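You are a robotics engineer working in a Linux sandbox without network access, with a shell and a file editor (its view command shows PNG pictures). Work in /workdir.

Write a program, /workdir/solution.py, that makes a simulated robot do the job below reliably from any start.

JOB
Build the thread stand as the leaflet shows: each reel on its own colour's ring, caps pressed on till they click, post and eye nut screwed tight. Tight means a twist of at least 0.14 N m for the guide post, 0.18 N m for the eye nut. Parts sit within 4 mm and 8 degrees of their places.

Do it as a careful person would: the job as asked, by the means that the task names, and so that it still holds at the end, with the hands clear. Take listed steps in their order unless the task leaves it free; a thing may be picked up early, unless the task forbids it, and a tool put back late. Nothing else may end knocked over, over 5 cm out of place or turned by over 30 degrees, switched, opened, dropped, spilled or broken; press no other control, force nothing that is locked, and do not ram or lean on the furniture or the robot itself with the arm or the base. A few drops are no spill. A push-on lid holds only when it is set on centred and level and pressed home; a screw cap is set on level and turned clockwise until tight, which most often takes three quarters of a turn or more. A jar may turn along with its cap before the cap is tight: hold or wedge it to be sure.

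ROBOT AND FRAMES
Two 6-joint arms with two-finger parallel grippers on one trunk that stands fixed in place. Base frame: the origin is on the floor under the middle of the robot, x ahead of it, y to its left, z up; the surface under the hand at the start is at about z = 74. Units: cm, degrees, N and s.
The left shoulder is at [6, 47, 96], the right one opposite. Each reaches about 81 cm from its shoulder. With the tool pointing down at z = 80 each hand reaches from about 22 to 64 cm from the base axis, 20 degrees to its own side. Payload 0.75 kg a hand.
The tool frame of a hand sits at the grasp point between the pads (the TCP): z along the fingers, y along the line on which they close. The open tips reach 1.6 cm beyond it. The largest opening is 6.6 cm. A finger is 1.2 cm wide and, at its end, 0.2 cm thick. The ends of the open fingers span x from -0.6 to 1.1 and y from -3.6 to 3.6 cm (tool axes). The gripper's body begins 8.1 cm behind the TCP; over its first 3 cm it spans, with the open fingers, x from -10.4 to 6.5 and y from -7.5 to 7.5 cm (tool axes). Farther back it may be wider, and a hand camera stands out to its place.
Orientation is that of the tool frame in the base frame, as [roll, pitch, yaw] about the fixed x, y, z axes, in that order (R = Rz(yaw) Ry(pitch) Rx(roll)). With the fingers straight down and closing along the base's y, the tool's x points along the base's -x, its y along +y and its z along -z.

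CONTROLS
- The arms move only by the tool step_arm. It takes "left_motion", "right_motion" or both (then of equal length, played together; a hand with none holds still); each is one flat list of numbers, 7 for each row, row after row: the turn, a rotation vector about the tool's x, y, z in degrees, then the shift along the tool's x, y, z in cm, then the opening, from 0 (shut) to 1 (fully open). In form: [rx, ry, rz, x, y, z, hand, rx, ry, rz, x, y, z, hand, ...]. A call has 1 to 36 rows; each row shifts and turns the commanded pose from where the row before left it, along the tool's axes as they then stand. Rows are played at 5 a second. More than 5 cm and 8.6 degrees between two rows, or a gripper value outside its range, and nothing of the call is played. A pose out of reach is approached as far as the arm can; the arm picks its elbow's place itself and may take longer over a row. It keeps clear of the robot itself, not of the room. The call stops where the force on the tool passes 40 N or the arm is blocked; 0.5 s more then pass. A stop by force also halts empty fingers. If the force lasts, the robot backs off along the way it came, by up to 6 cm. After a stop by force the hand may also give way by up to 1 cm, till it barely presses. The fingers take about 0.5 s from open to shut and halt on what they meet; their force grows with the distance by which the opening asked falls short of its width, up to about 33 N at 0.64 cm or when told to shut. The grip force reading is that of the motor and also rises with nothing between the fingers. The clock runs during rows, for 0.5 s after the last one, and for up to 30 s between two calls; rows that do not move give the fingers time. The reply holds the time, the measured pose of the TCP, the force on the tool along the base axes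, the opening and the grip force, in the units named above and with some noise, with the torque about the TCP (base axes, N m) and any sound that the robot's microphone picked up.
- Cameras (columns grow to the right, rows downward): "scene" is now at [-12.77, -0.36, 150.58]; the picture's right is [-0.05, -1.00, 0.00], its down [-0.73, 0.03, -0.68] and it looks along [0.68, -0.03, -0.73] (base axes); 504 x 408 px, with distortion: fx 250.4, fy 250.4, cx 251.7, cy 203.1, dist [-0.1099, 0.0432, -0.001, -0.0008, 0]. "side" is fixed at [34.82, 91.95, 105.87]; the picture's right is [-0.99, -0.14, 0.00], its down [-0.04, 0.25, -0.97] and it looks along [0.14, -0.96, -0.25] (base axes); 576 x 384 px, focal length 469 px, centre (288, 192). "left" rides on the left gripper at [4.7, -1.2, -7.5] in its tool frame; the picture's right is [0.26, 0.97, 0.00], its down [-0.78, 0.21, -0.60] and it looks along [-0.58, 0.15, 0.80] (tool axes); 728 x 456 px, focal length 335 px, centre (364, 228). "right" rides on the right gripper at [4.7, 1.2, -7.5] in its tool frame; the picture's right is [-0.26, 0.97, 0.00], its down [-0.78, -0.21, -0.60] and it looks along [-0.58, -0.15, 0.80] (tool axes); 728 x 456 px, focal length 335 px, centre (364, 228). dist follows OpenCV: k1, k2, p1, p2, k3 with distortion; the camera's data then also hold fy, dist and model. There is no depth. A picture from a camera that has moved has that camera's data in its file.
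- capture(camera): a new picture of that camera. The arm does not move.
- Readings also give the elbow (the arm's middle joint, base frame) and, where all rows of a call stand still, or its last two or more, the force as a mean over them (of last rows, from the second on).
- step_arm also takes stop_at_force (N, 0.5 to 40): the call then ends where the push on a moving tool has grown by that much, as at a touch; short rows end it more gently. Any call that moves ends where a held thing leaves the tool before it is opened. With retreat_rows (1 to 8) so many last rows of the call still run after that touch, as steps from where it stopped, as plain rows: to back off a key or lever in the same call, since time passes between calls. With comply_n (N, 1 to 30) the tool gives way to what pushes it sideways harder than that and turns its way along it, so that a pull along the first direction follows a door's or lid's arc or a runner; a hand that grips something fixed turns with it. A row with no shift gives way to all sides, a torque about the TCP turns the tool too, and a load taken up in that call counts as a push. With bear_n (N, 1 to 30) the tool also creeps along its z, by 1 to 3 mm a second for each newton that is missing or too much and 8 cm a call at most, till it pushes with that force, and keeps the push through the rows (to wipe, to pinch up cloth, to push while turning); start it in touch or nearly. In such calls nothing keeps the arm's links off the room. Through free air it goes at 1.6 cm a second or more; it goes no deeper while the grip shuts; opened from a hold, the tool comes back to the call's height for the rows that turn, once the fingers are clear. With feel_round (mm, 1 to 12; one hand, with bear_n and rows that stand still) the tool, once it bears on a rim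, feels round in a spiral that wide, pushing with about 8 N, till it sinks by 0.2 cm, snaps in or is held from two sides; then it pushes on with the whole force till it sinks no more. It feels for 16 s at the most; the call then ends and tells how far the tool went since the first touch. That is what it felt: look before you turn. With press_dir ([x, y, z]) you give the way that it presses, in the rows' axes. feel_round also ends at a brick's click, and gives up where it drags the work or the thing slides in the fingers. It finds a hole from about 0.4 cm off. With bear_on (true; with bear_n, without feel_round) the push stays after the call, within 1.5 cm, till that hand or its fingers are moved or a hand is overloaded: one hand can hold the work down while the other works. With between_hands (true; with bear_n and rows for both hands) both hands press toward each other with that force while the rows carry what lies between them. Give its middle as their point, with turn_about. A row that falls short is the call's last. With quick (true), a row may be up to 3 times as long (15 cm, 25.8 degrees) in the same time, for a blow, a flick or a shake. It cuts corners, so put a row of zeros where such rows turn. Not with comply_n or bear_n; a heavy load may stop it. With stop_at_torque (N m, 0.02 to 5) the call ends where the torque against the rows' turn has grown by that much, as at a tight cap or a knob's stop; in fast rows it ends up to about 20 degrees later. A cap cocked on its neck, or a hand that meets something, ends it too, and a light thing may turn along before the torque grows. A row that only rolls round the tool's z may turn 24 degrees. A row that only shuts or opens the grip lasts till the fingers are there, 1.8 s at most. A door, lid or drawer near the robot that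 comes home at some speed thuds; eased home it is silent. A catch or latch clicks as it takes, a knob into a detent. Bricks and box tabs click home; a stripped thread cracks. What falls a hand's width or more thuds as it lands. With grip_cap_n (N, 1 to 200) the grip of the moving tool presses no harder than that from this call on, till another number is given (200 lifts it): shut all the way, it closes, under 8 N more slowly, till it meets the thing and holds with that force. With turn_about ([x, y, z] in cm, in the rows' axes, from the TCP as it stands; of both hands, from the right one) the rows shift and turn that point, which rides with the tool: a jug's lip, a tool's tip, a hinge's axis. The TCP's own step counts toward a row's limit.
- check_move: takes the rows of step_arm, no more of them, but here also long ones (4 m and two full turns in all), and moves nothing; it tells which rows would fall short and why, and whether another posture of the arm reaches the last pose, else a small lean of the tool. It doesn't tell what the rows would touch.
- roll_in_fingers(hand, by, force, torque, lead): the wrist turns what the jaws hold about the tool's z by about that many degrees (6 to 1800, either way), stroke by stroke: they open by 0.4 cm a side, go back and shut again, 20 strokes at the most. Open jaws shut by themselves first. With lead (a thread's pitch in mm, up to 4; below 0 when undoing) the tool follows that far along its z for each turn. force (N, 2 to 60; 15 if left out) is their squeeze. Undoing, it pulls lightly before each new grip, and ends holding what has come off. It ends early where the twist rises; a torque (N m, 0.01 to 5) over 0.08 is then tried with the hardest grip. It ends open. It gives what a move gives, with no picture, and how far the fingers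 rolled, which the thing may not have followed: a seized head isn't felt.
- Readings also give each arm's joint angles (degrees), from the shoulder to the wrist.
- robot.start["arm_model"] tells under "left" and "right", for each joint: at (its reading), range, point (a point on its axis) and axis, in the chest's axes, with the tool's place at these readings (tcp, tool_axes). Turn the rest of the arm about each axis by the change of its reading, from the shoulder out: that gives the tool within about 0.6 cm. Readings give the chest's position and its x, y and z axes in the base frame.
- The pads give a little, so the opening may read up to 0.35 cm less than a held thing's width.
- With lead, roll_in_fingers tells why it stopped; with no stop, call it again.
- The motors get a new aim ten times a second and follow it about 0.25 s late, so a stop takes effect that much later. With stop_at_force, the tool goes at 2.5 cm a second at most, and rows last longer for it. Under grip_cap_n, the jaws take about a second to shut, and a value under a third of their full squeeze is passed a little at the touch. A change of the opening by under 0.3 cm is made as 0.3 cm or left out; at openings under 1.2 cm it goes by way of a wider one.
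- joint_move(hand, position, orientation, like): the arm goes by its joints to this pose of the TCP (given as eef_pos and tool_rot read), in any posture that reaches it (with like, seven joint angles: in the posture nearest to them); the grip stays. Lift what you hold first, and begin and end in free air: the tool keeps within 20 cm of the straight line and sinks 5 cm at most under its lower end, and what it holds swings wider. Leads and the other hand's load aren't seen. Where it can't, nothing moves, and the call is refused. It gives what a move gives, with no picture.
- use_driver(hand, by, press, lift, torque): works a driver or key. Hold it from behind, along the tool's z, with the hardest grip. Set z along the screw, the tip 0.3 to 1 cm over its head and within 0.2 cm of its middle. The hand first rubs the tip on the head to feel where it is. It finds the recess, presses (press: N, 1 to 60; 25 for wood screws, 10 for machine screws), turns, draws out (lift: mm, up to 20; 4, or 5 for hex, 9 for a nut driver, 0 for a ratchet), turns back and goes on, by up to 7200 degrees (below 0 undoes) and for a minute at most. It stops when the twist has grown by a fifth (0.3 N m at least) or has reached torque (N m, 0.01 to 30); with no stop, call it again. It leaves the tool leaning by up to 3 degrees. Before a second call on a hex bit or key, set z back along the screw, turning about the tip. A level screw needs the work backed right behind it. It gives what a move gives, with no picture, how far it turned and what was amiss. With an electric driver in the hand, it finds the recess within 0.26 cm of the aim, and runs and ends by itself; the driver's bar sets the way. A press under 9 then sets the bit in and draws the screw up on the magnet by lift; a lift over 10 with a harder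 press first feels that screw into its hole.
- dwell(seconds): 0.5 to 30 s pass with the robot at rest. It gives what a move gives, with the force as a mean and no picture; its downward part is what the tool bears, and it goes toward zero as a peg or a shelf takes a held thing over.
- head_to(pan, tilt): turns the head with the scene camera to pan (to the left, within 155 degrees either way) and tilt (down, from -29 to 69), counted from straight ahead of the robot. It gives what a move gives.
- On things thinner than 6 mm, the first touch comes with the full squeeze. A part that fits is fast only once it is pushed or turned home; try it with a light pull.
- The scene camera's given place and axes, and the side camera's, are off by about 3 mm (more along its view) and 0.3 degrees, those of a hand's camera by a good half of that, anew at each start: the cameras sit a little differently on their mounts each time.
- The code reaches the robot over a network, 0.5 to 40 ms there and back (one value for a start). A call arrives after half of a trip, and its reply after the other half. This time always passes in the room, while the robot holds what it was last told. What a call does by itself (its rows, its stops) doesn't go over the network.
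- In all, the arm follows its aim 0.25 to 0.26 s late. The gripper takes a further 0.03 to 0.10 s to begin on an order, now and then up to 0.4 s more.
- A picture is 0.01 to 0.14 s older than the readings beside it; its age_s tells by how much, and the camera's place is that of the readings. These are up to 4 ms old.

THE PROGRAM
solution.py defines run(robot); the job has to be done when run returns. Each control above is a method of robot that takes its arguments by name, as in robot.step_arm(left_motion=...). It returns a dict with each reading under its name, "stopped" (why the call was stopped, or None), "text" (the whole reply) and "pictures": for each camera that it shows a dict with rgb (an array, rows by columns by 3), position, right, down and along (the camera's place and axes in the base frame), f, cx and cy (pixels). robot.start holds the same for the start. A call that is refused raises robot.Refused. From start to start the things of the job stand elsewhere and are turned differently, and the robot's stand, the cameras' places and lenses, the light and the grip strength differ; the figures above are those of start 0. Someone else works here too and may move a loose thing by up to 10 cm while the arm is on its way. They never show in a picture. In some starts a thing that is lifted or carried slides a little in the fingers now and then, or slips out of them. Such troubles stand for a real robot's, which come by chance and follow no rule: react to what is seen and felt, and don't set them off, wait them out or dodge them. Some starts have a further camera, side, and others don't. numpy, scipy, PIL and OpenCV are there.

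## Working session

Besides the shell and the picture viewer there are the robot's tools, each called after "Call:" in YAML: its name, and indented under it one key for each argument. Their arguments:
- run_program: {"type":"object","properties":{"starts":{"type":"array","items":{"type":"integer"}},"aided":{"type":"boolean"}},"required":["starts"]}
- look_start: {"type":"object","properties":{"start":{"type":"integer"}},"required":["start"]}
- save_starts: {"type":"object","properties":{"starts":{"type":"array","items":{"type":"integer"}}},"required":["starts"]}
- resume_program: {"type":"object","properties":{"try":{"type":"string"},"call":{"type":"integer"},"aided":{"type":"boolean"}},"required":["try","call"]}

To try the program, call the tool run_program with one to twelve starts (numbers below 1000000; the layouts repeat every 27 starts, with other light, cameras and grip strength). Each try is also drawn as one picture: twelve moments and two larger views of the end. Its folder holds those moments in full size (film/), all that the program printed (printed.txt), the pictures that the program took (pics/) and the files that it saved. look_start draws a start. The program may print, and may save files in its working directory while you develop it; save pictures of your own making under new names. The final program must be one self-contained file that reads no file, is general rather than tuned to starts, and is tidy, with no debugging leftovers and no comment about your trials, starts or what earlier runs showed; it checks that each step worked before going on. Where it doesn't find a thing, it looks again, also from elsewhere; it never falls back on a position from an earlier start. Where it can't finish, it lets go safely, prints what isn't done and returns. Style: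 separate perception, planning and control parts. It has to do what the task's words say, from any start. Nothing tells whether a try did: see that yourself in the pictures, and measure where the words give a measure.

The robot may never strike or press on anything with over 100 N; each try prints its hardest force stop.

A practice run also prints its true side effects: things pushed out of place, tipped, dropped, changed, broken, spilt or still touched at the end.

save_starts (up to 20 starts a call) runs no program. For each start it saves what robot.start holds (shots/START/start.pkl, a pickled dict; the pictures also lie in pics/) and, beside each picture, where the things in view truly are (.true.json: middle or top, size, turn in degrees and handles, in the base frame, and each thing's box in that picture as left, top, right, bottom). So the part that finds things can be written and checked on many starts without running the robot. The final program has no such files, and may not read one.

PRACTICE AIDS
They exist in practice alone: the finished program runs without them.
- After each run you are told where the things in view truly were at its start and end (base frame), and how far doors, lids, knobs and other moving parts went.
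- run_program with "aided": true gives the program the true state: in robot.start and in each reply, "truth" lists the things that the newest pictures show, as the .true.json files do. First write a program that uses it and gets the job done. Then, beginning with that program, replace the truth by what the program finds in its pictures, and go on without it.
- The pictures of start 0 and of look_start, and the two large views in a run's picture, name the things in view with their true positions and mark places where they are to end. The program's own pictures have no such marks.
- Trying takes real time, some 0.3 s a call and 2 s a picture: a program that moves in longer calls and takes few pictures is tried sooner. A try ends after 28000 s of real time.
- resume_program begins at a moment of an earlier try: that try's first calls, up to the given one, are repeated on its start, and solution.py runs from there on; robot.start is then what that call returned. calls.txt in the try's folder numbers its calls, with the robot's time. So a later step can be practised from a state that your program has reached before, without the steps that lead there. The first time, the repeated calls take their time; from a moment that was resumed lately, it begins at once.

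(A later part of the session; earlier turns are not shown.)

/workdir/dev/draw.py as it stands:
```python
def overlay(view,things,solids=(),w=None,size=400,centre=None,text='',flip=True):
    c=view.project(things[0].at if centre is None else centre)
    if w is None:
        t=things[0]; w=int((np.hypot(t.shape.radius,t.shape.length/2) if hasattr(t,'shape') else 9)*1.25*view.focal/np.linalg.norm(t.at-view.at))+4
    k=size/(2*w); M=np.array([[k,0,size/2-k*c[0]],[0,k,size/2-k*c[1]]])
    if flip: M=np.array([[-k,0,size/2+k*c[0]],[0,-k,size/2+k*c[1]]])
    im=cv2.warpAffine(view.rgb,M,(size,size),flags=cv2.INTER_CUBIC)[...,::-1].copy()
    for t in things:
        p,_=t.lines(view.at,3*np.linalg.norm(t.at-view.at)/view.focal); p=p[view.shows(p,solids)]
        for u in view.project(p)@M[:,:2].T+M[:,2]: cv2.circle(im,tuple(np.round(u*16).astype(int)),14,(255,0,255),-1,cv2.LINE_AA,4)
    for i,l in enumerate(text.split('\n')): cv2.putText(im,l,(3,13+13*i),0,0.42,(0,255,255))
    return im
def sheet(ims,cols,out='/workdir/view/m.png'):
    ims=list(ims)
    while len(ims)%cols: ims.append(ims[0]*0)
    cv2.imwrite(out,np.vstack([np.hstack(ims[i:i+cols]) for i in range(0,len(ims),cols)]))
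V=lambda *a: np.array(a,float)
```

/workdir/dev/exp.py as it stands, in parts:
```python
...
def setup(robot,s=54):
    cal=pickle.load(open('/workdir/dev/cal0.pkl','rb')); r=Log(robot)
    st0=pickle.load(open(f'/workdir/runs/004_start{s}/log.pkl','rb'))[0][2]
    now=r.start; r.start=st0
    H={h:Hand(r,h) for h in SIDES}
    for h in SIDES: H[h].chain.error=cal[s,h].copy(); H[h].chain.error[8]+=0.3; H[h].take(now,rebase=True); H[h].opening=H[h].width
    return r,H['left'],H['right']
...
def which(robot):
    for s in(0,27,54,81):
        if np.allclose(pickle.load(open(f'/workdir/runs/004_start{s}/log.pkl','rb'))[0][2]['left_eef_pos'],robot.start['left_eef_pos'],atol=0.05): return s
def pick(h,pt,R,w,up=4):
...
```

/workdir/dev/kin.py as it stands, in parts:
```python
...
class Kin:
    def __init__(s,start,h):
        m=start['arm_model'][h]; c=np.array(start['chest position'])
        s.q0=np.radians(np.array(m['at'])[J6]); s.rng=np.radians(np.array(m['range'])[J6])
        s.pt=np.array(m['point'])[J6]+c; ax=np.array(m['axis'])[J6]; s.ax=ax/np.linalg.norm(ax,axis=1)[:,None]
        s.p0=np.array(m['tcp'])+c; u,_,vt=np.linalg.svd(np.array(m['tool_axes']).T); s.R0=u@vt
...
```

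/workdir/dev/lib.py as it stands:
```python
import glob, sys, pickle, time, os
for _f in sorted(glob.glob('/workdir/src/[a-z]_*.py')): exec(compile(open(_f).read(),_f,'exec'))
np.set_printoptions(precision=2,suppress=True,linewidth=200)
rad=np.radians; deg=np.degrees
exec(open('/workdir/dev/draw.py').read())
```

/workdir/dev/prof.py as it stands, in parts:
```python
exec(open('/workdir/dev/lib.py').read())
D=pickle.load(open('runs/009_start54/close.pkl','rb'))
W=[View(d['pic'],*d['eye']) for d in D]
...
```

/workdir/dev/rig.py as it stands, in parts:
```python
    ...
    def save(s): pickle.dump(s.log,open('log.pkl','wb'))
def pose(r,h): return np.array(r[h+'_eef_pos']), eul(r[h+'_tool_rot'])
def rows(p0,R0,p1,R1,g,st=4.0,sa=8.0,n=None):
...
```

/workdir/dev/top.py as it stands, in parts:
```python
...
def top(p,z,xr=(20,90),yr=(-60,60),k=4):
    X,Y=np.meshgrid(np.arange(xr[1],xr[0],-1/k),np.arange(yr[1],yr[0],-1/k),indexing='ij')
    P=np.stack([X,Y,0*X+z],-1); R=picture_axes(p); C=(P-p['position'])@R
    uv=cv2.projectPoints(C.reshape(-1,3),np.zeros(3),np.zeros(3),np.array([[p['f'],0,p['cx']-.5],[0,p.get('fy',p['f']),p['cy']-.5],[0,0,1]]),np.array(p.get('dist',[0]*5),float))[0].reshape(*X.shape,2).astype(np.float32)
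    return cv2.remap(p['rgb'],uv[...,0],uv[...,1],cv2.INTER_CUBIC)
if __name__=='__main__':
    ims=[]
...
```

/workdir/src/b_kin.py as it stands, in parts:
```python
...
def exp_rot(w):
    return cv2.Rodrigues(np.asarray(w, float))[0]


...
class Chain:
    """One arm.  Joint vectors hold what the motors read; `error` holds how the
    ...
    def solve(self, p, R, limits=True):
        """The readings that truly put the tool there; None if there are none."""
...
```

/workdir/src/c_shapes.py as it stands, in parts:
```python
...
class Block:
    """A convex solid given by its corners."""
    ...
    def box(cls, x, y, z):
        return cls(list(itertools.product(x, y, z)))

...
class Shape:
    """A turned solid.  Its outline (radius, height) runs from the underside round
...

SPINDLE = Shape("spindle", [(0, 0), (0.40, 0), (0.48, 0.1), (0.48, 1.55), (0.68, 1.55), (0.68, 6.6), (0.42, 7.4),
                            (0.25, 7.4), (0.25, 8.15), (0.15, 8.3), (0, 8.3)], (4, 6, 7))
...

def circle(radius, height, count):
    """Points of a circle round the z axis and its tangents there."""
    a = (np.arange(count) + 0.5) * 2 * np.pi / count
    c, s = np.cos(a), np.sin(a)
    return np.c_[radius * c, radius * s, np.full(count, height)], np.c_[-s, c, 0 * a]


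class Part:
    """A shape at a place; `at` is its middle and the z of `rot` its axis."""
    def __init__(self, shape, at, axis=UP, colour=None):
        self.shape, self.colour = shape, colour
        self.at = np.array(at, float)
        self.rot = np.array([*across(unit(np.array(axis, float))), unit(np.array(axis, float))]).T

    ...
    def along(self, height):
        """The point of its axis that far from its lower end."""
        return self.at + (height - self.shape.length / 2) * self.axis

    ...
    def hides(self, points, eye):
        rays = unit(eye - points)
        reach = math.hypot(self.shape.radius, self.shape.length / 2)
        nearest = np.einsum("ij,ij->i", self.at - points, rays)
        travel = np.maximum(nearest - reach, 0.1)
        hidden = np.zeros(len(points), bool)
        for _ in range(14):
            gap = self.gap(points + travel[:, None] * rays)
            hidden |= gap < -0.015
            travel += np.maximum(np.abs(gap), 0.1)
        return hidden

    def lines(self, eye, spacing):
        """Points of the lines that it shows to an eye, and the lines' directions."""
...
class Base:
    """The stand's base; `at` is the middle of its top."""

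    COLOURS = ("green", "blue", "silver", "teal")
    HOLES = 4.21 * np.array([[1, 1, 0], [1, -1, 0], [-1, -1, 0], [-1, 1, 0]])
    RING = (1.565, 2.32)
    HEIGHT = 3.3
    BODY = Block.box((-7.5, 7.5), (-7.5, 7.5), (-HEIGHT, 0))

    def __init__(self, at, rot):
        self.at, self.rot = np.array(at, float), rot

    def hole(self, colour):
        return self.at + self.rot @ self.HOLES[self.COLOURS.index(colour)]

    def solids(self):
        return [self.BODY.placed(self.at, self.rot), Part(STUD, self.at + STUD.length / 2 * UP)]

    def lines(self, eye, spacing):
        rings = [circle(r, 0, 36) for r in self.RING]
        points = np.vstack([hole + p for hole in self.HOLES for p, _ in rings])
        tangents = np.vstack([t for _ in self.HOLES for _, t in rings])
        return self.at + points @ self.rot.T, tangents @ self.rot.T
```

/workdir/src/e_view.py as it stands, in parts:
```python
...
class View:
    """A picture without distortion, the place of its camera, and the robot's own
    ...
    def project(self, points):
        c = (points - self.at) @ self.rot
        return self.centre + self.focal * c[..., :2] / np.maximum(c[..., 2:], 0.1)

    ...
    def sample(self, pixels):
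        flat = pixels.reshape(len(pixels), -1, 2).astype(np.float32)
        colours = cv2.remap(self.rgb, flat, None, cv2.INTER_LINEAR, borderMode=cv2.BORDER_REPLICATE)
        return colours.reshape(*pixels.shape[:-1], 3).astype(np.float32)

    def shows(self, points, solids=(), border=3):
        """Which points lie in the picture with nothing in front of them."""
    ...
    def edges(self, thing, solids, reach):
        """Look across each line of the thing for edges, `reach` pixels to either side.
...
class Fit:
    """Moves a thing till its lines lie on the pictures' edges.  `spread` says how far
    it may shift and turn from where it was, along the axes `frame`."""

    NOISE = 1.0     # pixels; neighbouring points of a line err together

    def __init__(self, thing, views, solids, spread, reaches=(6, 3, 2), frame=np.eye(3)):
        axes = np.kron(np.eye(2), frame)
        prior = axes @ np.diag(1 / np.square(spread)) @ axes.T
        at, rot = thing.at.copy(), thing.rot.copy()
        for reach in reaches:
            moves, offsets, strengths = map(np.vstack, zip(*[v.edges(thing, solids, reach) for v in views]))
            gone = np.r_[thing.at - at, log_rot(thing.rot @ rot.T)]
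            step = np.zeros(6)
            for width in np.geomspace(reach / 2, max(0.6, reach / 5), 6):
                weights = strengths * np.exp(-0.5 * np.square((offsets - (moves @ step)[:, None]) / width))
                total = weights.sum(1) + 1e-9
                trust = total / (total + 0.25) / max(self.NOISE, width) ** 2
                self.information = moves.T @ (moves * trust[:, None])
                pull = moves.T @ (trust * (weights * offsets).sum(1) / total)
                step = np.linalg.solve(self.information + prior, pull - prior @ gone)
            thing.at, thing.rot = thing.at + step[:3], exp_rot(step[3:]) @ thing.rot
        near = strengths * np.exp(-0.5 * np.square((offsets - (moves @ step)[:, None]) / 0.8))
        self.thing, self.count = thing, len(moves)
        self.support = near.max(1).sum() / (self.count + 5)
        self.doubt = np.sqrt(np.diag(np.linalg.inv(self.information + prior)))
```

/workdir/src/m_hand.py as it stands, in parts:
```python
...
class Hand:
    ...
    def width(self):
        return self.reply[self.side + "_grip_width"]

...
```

View /workdir/view/m.png

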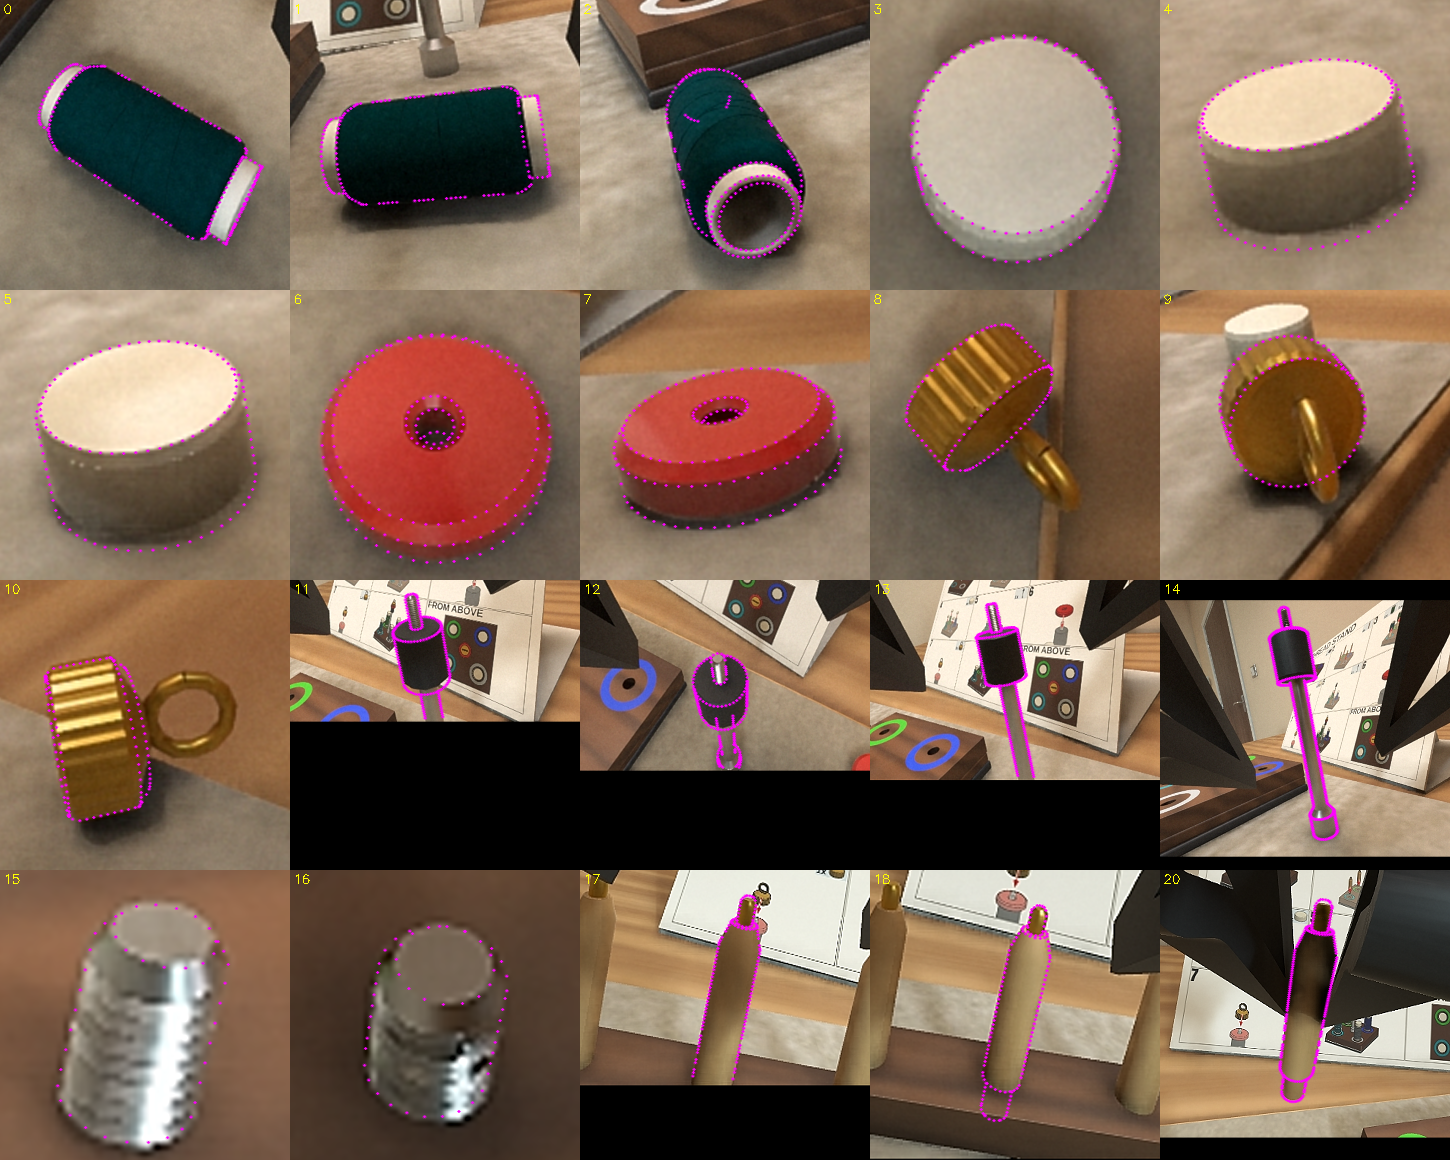

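```bash
cd /workdir; python3 - <<'E'
s=open('src/c_shapes.py').read()
s=s.replace("""        for _ in range(14):
            gap = self.gap(points + travel[:, None] * rays)
            hidden |= gap < -0.015
            travel += np.maximum(np.abs(gap), 0.1)
""","""        for least in np.geomspace(0.1, reach / 4, 16):
            gap = self.gap(points + travel[:, None] * rays)
            hidden |= gap < -0.015
            travel += np.maximum(gap, least)
""")
open('src/c_shapes.py','w').write(s)
E
cat > dev/prof2.py <<'E'
exec(open('/workdir/dev/lib.py').read())
import json
from PIL import Image
D=pickle.load(open('runs/009_start54/close.pkl','rb'))
W=[View(d['pic'],*d['eye']) for d in D]
def ax(a): return V(np.cos(rad(a)),np.sin(rad(a)),0)
def refine(name,mk,par,creases,sets,length=None,iters=8):
    """mk(par)->outline ; sets=[(at,axis,[views],solids,sigma)]"""
    keys=list(par); x=np.array([par[k] for k in keys]); x0=x.copy()
    O=lambda x:np.array(mk(**dict(zip(keys,x))),float)
    poses=None
    for it in range(iters):
        sh=Shape(name,O(x),creases,length); dO=np.stack([(O(x+1e-4*np.eye(len(x))[k])-O(x))/1e-4 for k in range(len(x))],-1)
        if poses is None:
            poses=[]
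            for at,axis,vs,sol,sg in sets:
                p=Part(sh,at,axis); Fit(p,vs,sol,[.5,.5,.5,.1,.1,.1],(12,8,5,3,2)); poses.append([(p.at.copy(),p.axis.copy()) for v in vs])
        n=len(x); nv=sum(len(s[2]) for s in sets); H=np.zeros((n+6*nv,)*2); g=np.zeros(n+6*nv); H[:n,:n]+=np.eye(n)/0.1**2; g[:n]-=(x-x0)/0.1**2; j=0; sup=[]
        for (at,axis,vs,sol,sg),ps in zip(sets,poses):
            j0=j
            for v,(a,b) in zip(vs,ps):
                p=Part(sh,a,b); M,off,st=v.edges(p,sol,3)
                P,_=p.lines(v.at,4*np.linalg.norm(p.at-v.at)/v.focal); P=P[v.shows(P,sol)]
                d=P-p.at; z=d@p.axis; rv=d-z[:,None]*p.axis; r=np.linalg.norm(rv,axis=1); rv/=r[:,None]
                A=sh.outline; B=np.roll(A,-1,0); rz=np.c_[r,z]; t=np.clip(((rz[:,None]-A)*(B-A)).sum(-1)/((B-A)**2).sum(-1),0,1); k=np.linalg.norm(A+t[...,None]*(B-A)-rz[:,None],axis=-1).argmin(1); t=t[np.arange(len(k)),k][:,None,None]
                dd=dO[k]*(1-t)+np.roll(dO,-1,0)[k]*t
                Js=(M[:,:3]*rv).sum(1)[:,None]*dd[:,0]+(M[:,:3]@p.axis)[:,None]*dd[:,1]
                w=st*np.exp(-.5*(off/(1.5 if it<iters/2 else 0.9))**2); tot=w.sum(1)+1e-9; tr=tot/(tot+.25); y=(w*off).sum(1)/tot; sup.append((st*np.exp(-.5*(off/.8)**2)).max(1).mean())
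                ix=np.r_[:n,n+6*j:n+6*j+6]; J=np.c_[Js,M]; H[np.ix_(ix,ix)]+=J.T@(J*tr[:,None]); g[ix]+=J.T@(tr*y); H[ix[n:],ix[n:]]+=[1,1,1,30,30,30]; j+=1
            for u in range(j0,j):
                for w_ in range(u+1,j):
                    e=np.r_[ps[u-j0][0]-ps[w_-j0][0],np.cross(ps[w_-j0][1],ps[u-j0][1])]; Wt=1/np.r_[[sg]*3,[0.004]*3]**2/len(vs)
                    a=n+6*u+np.arange(6); b=n+6*w_+np.arange(6); H[a,a]+=Wt;H[b,b]+=Wt;H[a,b]-=Wt;H[b,a]-=Wt; g[a]-=Wt*e; g[b]+=Wt*e
        s=np.linalg.solve(H,g); x+=s[:n]; j=0
        for ps in poses:
            for i,(a,b) in enumerate(ps): u=s[n+6*j:n+6*j+6]; ps[i]=(a+u[:3],exp_rot(u[3:])@b); j+=1
    sd=np.sqrt(np.diag(np.linalg.inv(H)))[:n]
    print(name,' '.join(f'{k}={v:.3f}({e*1000:.0f})' for k,v,e in zip(keys,x,sd)),np.array(sup)); print('   ',[np.round(p[0],2).tolist() for ps in poses for p in ps])
    sh=Shape(name,O(x),creases,length)
    return [(v,Part(sh,a,b),s[3]) for s,ps in zip(sets,poses) for v,(a,b) in zip(s[2],ps)]
def load(f):
    p=json.load(open(f+'.json')); p={k:np.array(v) if isinstance(v,list) else v for k,v in p.items()}; p['rgb']=np.array(Image.open(f+'.png').convert('RGB')); return p
if __name__=='__main__':
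    t,R=D[20]['tool']; sg=0.04; out=[]
    out+=refine('reel',lambda ri,rc,zc,rs,rt,zt:[(ri,0),(rc,0),(rc,zc),(rs,zc),(rt,zt),(rt,5.8-zt),(rs,5.8-zc),(rc,5.8-zc),(rc,5.8),(ri,5.8)],dict(ri=.85,rc=1.03,zc=.5,rs=1.2,rt=1.36,zt=.8),(0,1,2,7,8,9),[(V(40.9,-11.1,76.5),ax(87),W[0:3],[],sg)])
    out+=refine('cap',lambda r,rt,zt,z0:[(0,z0),(r,z0),(r,zt),(rt,1.2),(0,1.2)],dict(r=1.25,rt=1.18,zt=1.1,z0=.15),(1,3),[(V(46.2,-25.9,75.6),UP,W[3:6],[],sg)])
    out+=refine('disc',lambda r,z0,z1,rt,zt,rc,rh,zh:[(rh,z0),(r,z0),(r,z1),(rt,zt),(rc,.9),(rh,zh)],dict(r=1.8,z0=.1,z1=.65,rt=1.6,zt=.85,rc=.45,rh=.3,zh=.75),(1,2,3,4,5),[(V(55.4,-21.7,75.55),UP,W[6:8],[],sg)])
    out+=refine('nut',lambda r0,r,z1,z2,r3,z3:[(0,0),(r0,0),(r,z1),(r,z2),(r3,z3),(0,z3+.02)],dict(r0=1.15,r=1.25,z1=.1,z2=1.15,r3=1.05,z3=1.35),(1,3),[(V(52.1,-31.8,76.4),ax(-135),W[8:11],[],sg)],3.1)
    out+=refine('post',lambda z0,rf,zf,rr,zr,zk,rk,zk2,rk2,zt,rs,rs2:[(0,z0),(rf,z0),(rf,zf),(rr,zr),(rr,zk),(rk,zk),(rk,zk2),(rk2,zt),(rs,zt),(rs,15.1),(rs2,15.2),(0,15.2)],dict(z0=0,rf=.85,zf=1.4,rr=.48,zr=1.9,zk=10.6,rk=1.25,zk2=13.4,rk2=1.15,zt=13.5,rs=.3,rs2=.22),(1,2,5,6,8),[(V(51.5,-11.5,82.7),UP,W[11:15],[],sg)])
    out+=refine('stud',lambda r,z1,r2,z0:[(0,z0),(r,z0),(r,z1),(r2,1),(0,1)],dict(r=.4,z1=.85,r2=.28,z0=0),(1,3),[(V(47.5,2.5,78.9),UP,W[15:17],[],sg)])
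    rack=[Block.box((50,53),(14,34),(75,76.7))]
    out+=refine('spindle',lambda r0,rp,zp,r,z1,r2,z2,rn,zn,rt:[(0,0),(r0,0),(rp,.12),(rp,zp),(r,zp),(r,z1),(r2,z2),(rn,z2),(rn,zn),(rt,8.3),(0,8.3)],dict(r0=.4,rp=.48,zp=1.55,r=.68,z1=6.6,r2=.42,z2=7.4,rn=.25,zn=8.15,rt=.15),(4,6,7),[(V(51.5,21.5,79.35),UP,W[17:20],rack,sg),(V(51.5,26.5,79.35),UP,W[17:20],rack,sg),(t+R@V(.45,0,1.1)-V(0,0,.3),UP,W[20:21],[],sg),(D[21]['tool'][0]+D[21]['tool'][1]@V(.3,0,7)+V(0,0,1.7),UP,W[21:22],[],sg)])
    pickle.dump([(W.index(v),p.shape.name,p.at,p.axis) for v,p,s in out],open('dev/prof.pkl','wb'))
    ims=[overlay(v,[p],s,size=240,text=str(W.index(v))) for v,p,s in out if p.shape.name not in('post','spindle')]
    for v,p,s in out:
        i=W.index(v)
        for hh in {11:[13],14:[1.2],20:[1.2,7.4],21:[1.2],17:[7.4]}.get(i,[]): ims.append(overlay(v,[p],s,size=240,centre=p.along(hh),w=70 if i in(11,20) else 45,text=str(i)))
    sheet(ims,5)
E
python3 dev/prof2.py
```

```text
reel ri=0.844(8) rc=0.987(6) zc=0.434(7) rs=1.115(20) rt=1.370(5) zt=0.659(17) [0.86 0.81 0.8 ]
    [[40.86, -11.15, 76.55], [40.82, -11.14, 76.51], [40.87, -11.14, 76.53]]
cap r=1.241(8) rt=1.219(7) zt=1.094(76) z0=0.159(13) [0.92 0.87 0.84]
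    [[46.16, -25.93, 75.57], [46.14, -25.94, 75.52], [46.17, -25.9, 75.54]]
disc r=1.817(14) z0=0.138(16) z1=0.660(15) rt=1.633(13) zt=0.892(12) rc=0.481(9) rh=0.339(11) zh=0.734(21) [0.74 0.87]
    [[55.36, -21.75, 75.52], [55.42, -21.74, 75.47]]
nut r0=1.169(35) r=1.255(7) z1=0.081(33) z2=1.178(12) r3=0.894(65) z3=1.386(22) [0.62 0.69 0.55]
    [[51.96, -31.69, 76.25], [51.98, -31.69, 76.24], [51.96, -31.69, 76.23]]
post z0=-0.067(47) rf=0.897(8) zf=1.343(42) rr=0.489(3) zr=1.797(62) zk=10.690(21) rk=1.263(5) zk2=13.418(18) rk2=1.071(37) zt=13.532(22) rs=0.274(5) rs2=0.190(33) [0.74 0.67 0.82 0.81]
    [[51.48, -11.58, 82.77], [51.48, -11.54, 82.76], [51.49, -11.6, 82.73], [51.46, -11.6, 82.74]]
stud r=0.374(11) z1=0.828(72) r2=0.307(13) z0=0.104(39) [0.56 0.76]
    [[47.91, 2.35, 78.47], [47.85, 2.28, 78.47]]
spindle r0=0.397(41) rp=0.492(8) zp=1.452(22) r=0.715(4) z1=6.661(31) r2=0.434(6) z2=7.454(16) rn=0.288(5) zn=8.142(28) rt=0.159(29) [0.92 0.86 0.82 0.76 0.86 0.76 0.89 0.69]
    [[51.52, 21.48, 79.44], [51.55, 21.47, 79.47], [51.53, 21.5, 79.43], [51.53, 26.53, 79.45], [51.56, 26.5, 79.46], [51.54, 26.54, 79.45], [51.3, 16.59, 91.01], [43.72, -0.17, 94.73]]
```

View /workdir/view/m.png

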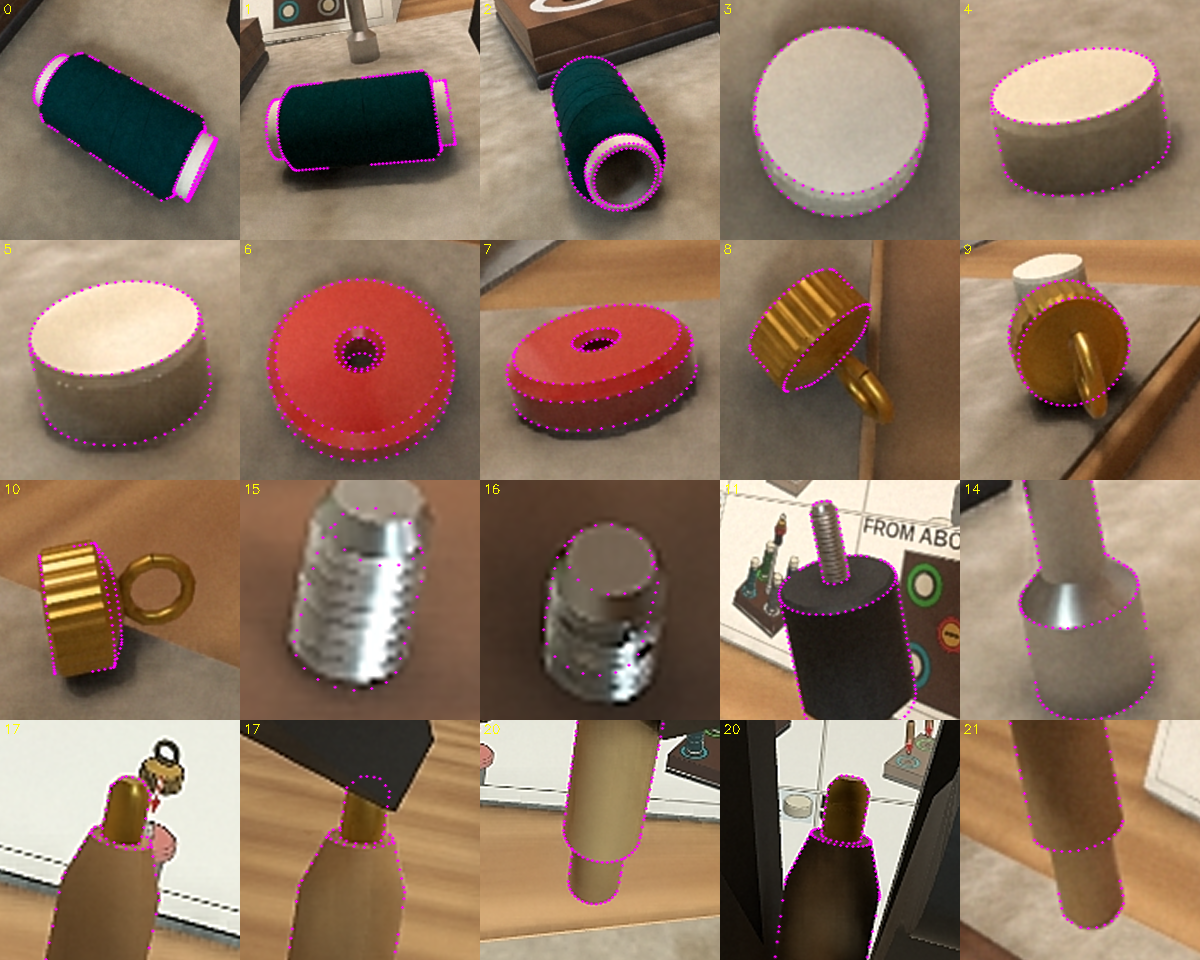

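```bash
cd /workdir; python3 - <<'E'
import re
s=open('src/c_shapes.py').read()
a=s.index('SPINDLE = Shape'); b=s.index('def circle')
s=s[:a]+'''SPINDLE = Shape("spindle", [(0, 0), (0.4, 0), (0.49, 0.12), (0.49, 1.45), (0.71, 1.45), (0.71, 6.66), (0.43, 7.45),
                            (0.285, 7.45), (0.285, 8.14), (0.16, 8.3), (0, 8.3)], (4, 6, 7))
REEL = Shape("reel", [(0.845, 0), (0.99, 0), (0.99, 0.43), (1.12, 0.43), (1.37, 0.66), (1.37, 5.14), (1.12, 5.37),
                      (0.99, 5.37), (0.99, 5.8), (0.845, 5.8)], (0, 1, 2, 7, 8, 9))
CAP = Shape("cap", [(0, 0), (1.2, 0), (1.245, 0.06), (1.245, 1.0), (1.215, 1.1), (0, 1.1)], (1, 4))
DISC = Shape("disc", [(0.34, 0), (1.7, 0), (1.82, 0.14), (1.82, 0.66), (1.63, 0.89), (0.48, 0.9), (0.34, 0.73)],
             (1, 3, 4, 5, 6))
NUT = Shape("nut", [(0, 0), (1.17, 0), (1.25, 0.08), (1.25, 1.18), (0.9, 1.39), (0, 1.42)], (1, 3), length=3.1)
POST = Shape("post", [(0, 0), (0.895, 0), (0.895, 1.4), (0.49, 1.85), (0.49, 10.7), (1.26, 10.7), (1.26, 13.42),
                      (1.1, 13.53), (0.275, 13.53), (0.275, 15.1), (0.19, 15.2), (0, 15.2)], (1, 2, 5, 6, 8))
STUD = Shape("stud", [(0, 0), (0.39, 0), (0.39, 0.9), (0.28, 1.1), (0, 1.1)], (1, 3))


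'''+s[b:]
s=s.replace("HEIGHT = 3.3","HEIGHT = 3.2")
open('src/c_shapes.py','w').write(s)
E
cat > dev/fing.py <<'E'
exec(open('/workdir/dev/lib.py').read())
L=pickle.load(open('runs/005_start54/log.pkl','rb'))
cal=pickle.load(open('dev/cal0.pkl','rb')); st=L[0][2]
P=[];last=st
for e in L[1:]:
    if e[0]=='capture':
        c=e[1]['camera']
        if c in SIDES: P.append((c,last[c+'_grip_width'],e[2]['pictures'][c]))
    else: last=e[2]
def view(c,p):
    ch=Chain(st,c); e=cal[54,c]; return View(p,ch.eye_at+e[11:14],exp_rot(e[14:17])@ch.eye_rot)
if __name__=='__main__':
    print([(c,w) for c,w,p in P])
    F=np.array(eval(sys.argv[1])); ims=[]
    for c,w,p in [x for x in P if x[0]=='left'][0:6:3]+[x for x in P if x[0]=='right'][0:6:4]:
        v=view(c,p); im=(255*(p['rgb'][...,::-1]/255.)**0.5).astype(np.uint8).copy()[::-1,::-1].copy()
        for sg in(1,-1):
            U=V(727,455)-v.project((F+[0,w/2,0])*[1,sg,1]); cv2.polylines(im,[cv2.convexHull(np.round(U).astype(np.int32))],True,(0,255,0),1)
            for i,u in enumerate(U): cv2.circle(im,tuple(u.astype(int)),2,(255,0,255),-1); cv2.putText(im,str(i),tuple(u.astype(int)+3),0,0.4,(0,255,255))
        ims.append(im)
    sheet(ims,2)
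E
python3 dev/fing.py "[(0,0,1.4),(.95,0,1.4),(0,.3,1.4),(.95,.3,1.4),(-1,0.5,-5.5),(2.3,.5,-4.3),(3.2,.8,-5.7),(2.3,2.5,-4.3),(-1,2.5,-5.5),(3.2,3,-5.7)]"
```

```text
[('left', 6.6), ('left', 5.0), ('left', 3.3), ('left', 2.6), ('left', 1.4), ('left', 0.0), ('right', 6.6), ('left', 2.6), ('right', 6.6), ('right', 6.6)]
```

View /workdir/view/m.png

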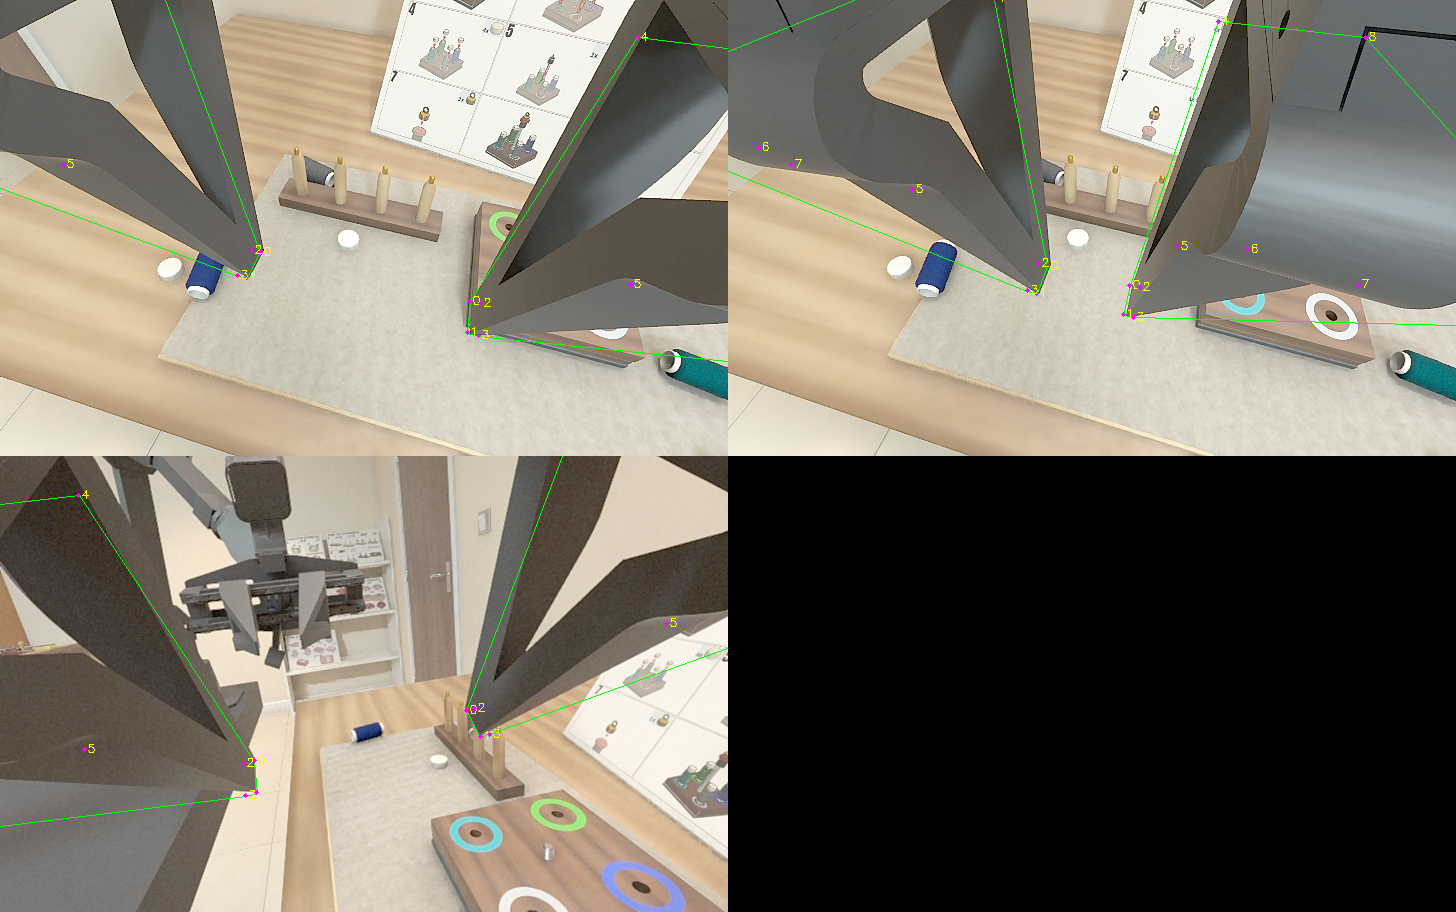

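```bash
cd /workdir; df -h . | tail -1; cp src/b_kin.py dev/b_kin_old.py; cat > src/b_kin.py <<'E'


# =============================================================================
# Kinematics
# =============================================================================

def unit(v):
    return v / np.linalg.norm(v, axis=-1, keepdims=True)


def exp_rot(w):
    return Rotation.from_rotvec(w).as_matrix()


def log_rot(R):
    return Rotation.from_matrix(R).as_rotvec()


def rot_y(a):
    c, s = np.cos(a), np.sin(a)
    o = np.zeros_like(c)
    return np.stack([c, o, s, o, o + 1, o, -s, o, c], -1).reshape(*o.shape, 3, 3)


def rot_z(a):
    c, s = np.cos(a), np.sin(a)
    o = np.zeros_like(c)
    return np.stack([c, -s, o, s, c, o, o, o, o + 1], -1).reshape(*o.shape, 3, 3)


def inverse(R):
    return np.swapaxes(R, -1, -2)


def level(heading):
    """The level direction with this heading."""
    return rot_z(heading)[..., 0]


def angle_between(a, b):
    return math.acos(np.clip(unit(a) @ unit(b), -1, 1))


def frame_about(axis):
    """Axes whose z is the given one and whose y lies level."""
    y = unit(np.cross(UP, axis)) if abs(axis[2]) < 0.9999 else unit(np.cross(axis, [1.0, 0, 0]))
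    return np.array([np.cross(y, axis), y, axis]).T


def tool_rot(heading, lean):
    """Fingers down, then leaning so that they point toward the heading."""
    return rot_z(heading) @ rot_y(np.pi - lean)


def grid(*ranges):
    """Every combination of the values, as one flat array for each range."""
    return [g.ravel() for g in np.meshgrid(*ranges, indexing="ij")]


def picture_axes(picture):
    u, _, vt = np.linalg.svd(np.array([picture["right"], picture["down"], picture["along"]]).T)
    return u @ vt


def tool_reading(reply, side):
    R = Rotation.from_euler("xyz", reply[side + "_tool_rot"], degrees=True).as_matrix()
    return np.array(reply[side + "_eef_pos"]), R


class Chain:
    """One arm.  Joint vectors, single or stacked, hold what the motors read; `error`
    holds how the real arm differs: 6 joint zeros, the shoulder's shift (3) and tilt (2),
    and the hand camera's shift (3) and turn (3) on its mount."""

    ELBOW_BEND = math.atan2(6, 30)
    LOW = np.radians([-100, -90, 26, -150, 14, -165])
    HIGH = np.radians([100, 68, 160, 150, 120, 165])

    def __init__(self, start, side):
        model = start["arm_model"][side]
        point = np.array(model["point"])
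        self.shoulder = point[1] + start["chest position"]
        self.upper = np.linalg.norm(point[3] - point[1])
        self.fore = np.linalg.norm(point[5] - point[3])
        self.hand = np.linalg.norm(model["tcp"] - point[5])
        self.error = np.zeros(17)
        p, R = tool_reading(start, side)
        eye = start["pictures"][side]
        self.eye_at = R.T @ (eye["position"] - p)
        self.eye_rot = R.T @ picture_axes(eye)

    def ideal_links(self, q):
        """Elbow, wrist, TCP and tool axes of the ideal arm."""
        A = rot_z(q[..., 0])
        elbow = self.shoulder + self.upper * (A @ rot_y(q[..., 1] + self.ELBOW_BEND))[..., 2]
        A = A @ rot_y(q[..., 1] + q[..., 2])
        wrist = elbow + self.fore * A[..., 2]
        R = A @ rot_z(q[..., 3]) @ rot_y(q[..., 4]) @ rot_z(q[..., 5])
        return elbow, wrist, wrist + self.hand * R[..., 2], R

    def ideal_pose(self, q):
        return self.ideal_links(q)[2:]

    def ideal_joints(self, p, R):
        """Inverse kinematics of the ideal arm; beyond its reach the arm is stretched out."""
        x, y, z = np.moveaxis(p - self.hand * R[..., 2] - self.shoulder, -1, 0)
        cosine = (x * x + y * y + z * z - self.upper ** 2 - self.fore ** 2) / (2 * self.upper * self.fore)
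        bend = np.arccos(np.clip(cosine, -1, 1))
        q1 = np.arctan2(y, x)
        q2 = (np.arctan2(np.hypot(x, y), z) - self.ELBOW_BEND
              - np.arctan2(self.fore * np.sin(bend), self.upper + self.fore * np.cos(bend)))
        q3 = bend + self.ELBOW_BEND
        M = inverse(rot_z(q1) @ rot_y(q2 + q3)) @ R
        return np.stack([q1, q2, q3, np.arctan2(M[..., 1, 2], M[..., 0, 2]),
                         np.arccos(np.clip(M[..., 2, 2], -1, 1)), np.arctan2(M[..., 2, 1], -M[..., 2, 0])], -1)

    def pose(self, q, error=None):
        """Where the tool truly is at these readings."""
        e = self.error if error is None else error
        p, R = self.ideal_pose(q + e[:6])
        tilt = exp_rot([e[9], e[10], 0])
        return self.shoulder + e[6:9] + (p - self.shoulder) @ tilt.T, tilt @ R

    def eye(self, q, error=None):
        """Where the hand camera truly is at these readings."""
        e = self.error if error is None else error
        p, R = self.pose(q, e)
        return p + R @ (self.eye_at + e[11:14]), R @ exp_rot(e[14:17]) @ self.eye_rot

    def solve(self, p, R):
        """The readings that truly put the tool there; see `allows`."""
        e = self.error
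        tilt = exp_rot([-e[9], -e[10], 0])
        return self.ideal_joints(self.shoulder + (p - self.shoulder - e[6:9]) @ tilt.T, tilt @ R) - e[:6]

    def slack(self, q):
        """How far the joints are from their limits; below 0 the pose is not to be had."""
        return np.minimum(q - self.LOW, self.HIGH - q).min(-1)

    def jacobian(self, q, point):
        """Shift of a point that rides with the tool, and the tool's turn, per joint."""
        q = q + self.error[:6]
        elbow, wrist, _, R = self.ideal_links(q)
        A = rot_z(q[0])
        B = A @ rot_y(q[1] + q[2]) @ rot_z(q[3])
        axes = np.array([UP, A[:, 1], A[:, 1], B[:, 2], B[:, 1], R[:, 2]])
        pivots = np.array([self.shoulder, self.shoulder, elbow, wrist, wrist, wrist]) + self.error[6:9]
        return np.vstack([np.cross(axes, point - pivots).T, axes.T])
E
python3 - <<'E'
s=open('/workdir/src/c_shapes.py').read()
s=s.replace("self.rot = np.array([*across(unit(np.array(axis, float))), unit(np.array(axis, float))]).T","self.rot = frame_about(unit(np.array(axis, float)))")
open('/workdir/src/c_shapes.py','w').write(s)
E
mv src/m_hand.py dev/m_hand_old.py
cat > dev/t1.py <<'E'
exec(open('/workdir/dev/lib.py').read())
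import json
D=pickle.load(open('runs/009_start54/close.pkl','rb')); W=[View(d['pic'],*d['eye']) for d in D]
# joint ranges & start joints
st=pickle.load(open('shots/0/start.pkl','rb')); print(st['arm_model']['left']['range'])
Q=[]
for s in range(40):
    st=pickle.load(open(f'shots/{s}/start.pkl','rb')); Q.append([np.r_[st[h+'_eef_pos'],deg(Chain(st,h).ideal_joints(*tool_reading(st,h)))] for h in SIDES]+[np.r_[st['pictures']['scene']['position'],st['head pan, tilt'],0,0,0,0]])
Q=np.array(Q); print(Q.min(0),Q.max(0))
for s in range(27):
    T={}
    for f in glob.glob(f'shots/{s}/pics/*.true.json'):
        for t in json.load(open(f))['things']: T.setdefault(t['name'],set()).add(tuple(t['centre']))
    print(s,sorted(T['spindle'])[0],sorted(T['spindle'])[-1],T.get('guide post'),end=' | ')
# ring colours
B=Base(V(47.5,2.5,78.4),np.eye(3))
for i in(2,13,16):
  for k in range(4):
    f=lambda r:np.median(np.log(W[i].sample(W[i].project(B.at+B.HOLES[k]+circle(r,0,24)[0])[:,None])[:,0]+8),0)
    if W[i].shows((B.at+B.HOLES[k])[None])[0]: print(i,k,f(1.95)-f(2.8),np.exp(f(2.8)))
ims=[]
for i in(18,19,14):
    im=W[i].rgb[...,::-1].copy()
    for b in(Block.box((50,53),(14,34),(75.1,76.75)),Block.box((28.5,58.5),(-32.5,37.5),(74.1,75.2)),Block.box((40,55),(-5,10),(75.2,78.4))):
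        for a,c in itertools.combinations(b.corners,2):
            if (a!=c).sum()==1:
                P=a+np.linspace(0,1,int(np.linalg.norm(a-c)*2))[:,None]*(c-a); P=P[W[i].shows(P)]
                for u in W[i].project(P): cv2.circle(im,tuple(np.round(u).astype(int)),1,(255,0,255),-1)
    ims.append(im[::-1,::-1])
sheet(ims[:2],2)
E
python3 dev/t1.py
```

```text
/dev/vda        252G  2.0G   80G   3% /
[[-175.0, 175.0], [-104.0, 70.0], [0.0, 0.0], [2.0, 178.0], [-175.0, 175.0], [-105.0, 126.0], [-175.0, 175.0]]
[[ 26.29   5.09  95.65 -60.73   1.65  48.82  -0.08  72.55 -60.51]
 [ 26.23 -33.76  97.08  19.22  -2.39  63.93  -0.12  80.34  19.12]
 [-14.11  -1.9  148.88 -14.4   39.2    0.     0.     0.     0.  ]] [[ 39.    70.81 108.4   41.07  33.69 104.65   0.13 100.95  40.85]
 [ 44.53  -9.07 109.53  60.54  18.63  92.13   0.21 100.57  60.24]
 [-12.16   1.11 151.75   8.3   60.6    0.     0.     0.     0.  ]]
0 (51.5, 16.5, 79.4) (51.5, 31.5, 79.4) {(51.5, -11.5, 82.7)} | 1 (51.5, 6.5, 79.4) (51.5, 21.5, 79.4) {(51.5, -21.5, 82.7)} | 2 (51.5, 16.5, 79.4) (51.5, 31.5, 79.4) {(51.5, -11.5, 82.7)} | 3 (52.1, 16.4, 79.4) (52.1, 31.4, 79.4) {(52.2, -11.6, 82.7)} | 4 (51.5, 6.5, 79.4) (51.5, 21.5, 79.4) {(51.5, -21.5, 82.7)} | 5 (51.5, 16.5, 79.4) (51.5, 31.5, 79.4) {(51.5, -11.5, 82.7)} | 6 (56.5, 11.5, 79.4) (56.5, 26.5, 79.4) {(56.5, -16.5, 82.7)} | 7 (51.5, 11.5, 79.4) (51.5, 26.5, 79.4) {(51.5, -16.5, 82.7)} | 8 (51.5, 16.5, 79.4) (51.5, 31.5, 79.4) {(51.5, -11.5, 82.7)} | 9 (56.5, 6.5, 79.4) (56.5, 21.5, 79.4) {(56.5, -21.5, 82.7)} | 10 (56.5, 16.5, 79.4) (56.5, 31.5, 79.4) {(56.5, -11.5, 82.7)} | 11 (50.7, 16.4, 79.4) (50.7, 31.4, 79.4) {(50.7, -11.6, 82.7)} | 12 (51.5, 6.5, 79.4) (51.5, 21.5, 79.4) {(51.5, -21.5, 82.7)} | 13 (51.5, 11.5, 79.4) (51.5, 26.5, 79.4) {(51.5, -16.5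, 82.7)} | 14 (51.5, 16.5, 79.4) (51.5, 31.5, 79.4) {(51.5, -11.5, 82.7)} | 15 (51.5, 11.5, 79.4) (51.5, 26.5, 79.4) {(51.5, -16.5, 82.7)} | 16 (51.5, 6.5, 79.4) (51.5, 21.5, 79.4) {(51.5, -21.5, 82.7)} | 17 (51.5, 16.5, 79.4) (51.5, 31.5, 79.4) {(51.5, -11.5, 82.7)} | 18 (56.5, 11.5, 79.4) (56.5, 26.5, 79.4) {(56.5, -16.5, 82.7)} | 19 (56.5, 16.5, 79.4) (56.5, 31.5, 79.4) {(56.5, -11.5, 82.7)} | 20 (51.5, 16.5, 79.4) (51.5, 31.5, 79.4) {(51.5, -11.5, 82.7)} | 21 (51.6, 7.0, 79.4) (51.6, 22.0, 79.4) {(51.7, -21.0, 82.7)} | 22 (51.5, 16.5, 79.4) (51.5, 31.5, 79.4) {(51.5, -11.5, 82.7)} | 23 (51.5, 16.5, 79.4) (51.5, 31.5, 79.4) {(51.5, -11.5, 82.7)} | 24 (51.5, 6.5, 79.4) (51.5, 21.5, 79.4) {(51.5, -21.5, 82.7)} | 25 (56.5, 16.5, 79.4) (56.5, 31.5, 79.4) {(56.5, -11.5, 82.7)} | 26 (51.5, 16.5, 79.4) (51.5, 31.5, 79.4) {(51.5, -11.5, 82.7)} | 2 0 [0.08 0.45 0.23] [147.49 128.98  82.5 ]
2 1 [-0.24  0.09  0.84] [142.99 105.47  89.5 ]
2 2 [0.47 0.74 1.  ] [156. 114.  85.]
2 3 [-0.14  0.51  0.73] [145.5  114.5   92.43]
13 0 [-0.17  0.77  0.09] [147.  105.   76.5]
13 1 [-0.5   0.11  1.2 ] [141.5  97.5  73.5]
16 0 [-0.3   0.69 -0.04] [105.5   79.99  61.48]
16 1 [-0.48  0.13  1.28] [106.    78.49  59.5 ]
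16 2 [0.46 0.75 1.02] [111.  86.  67.]
```

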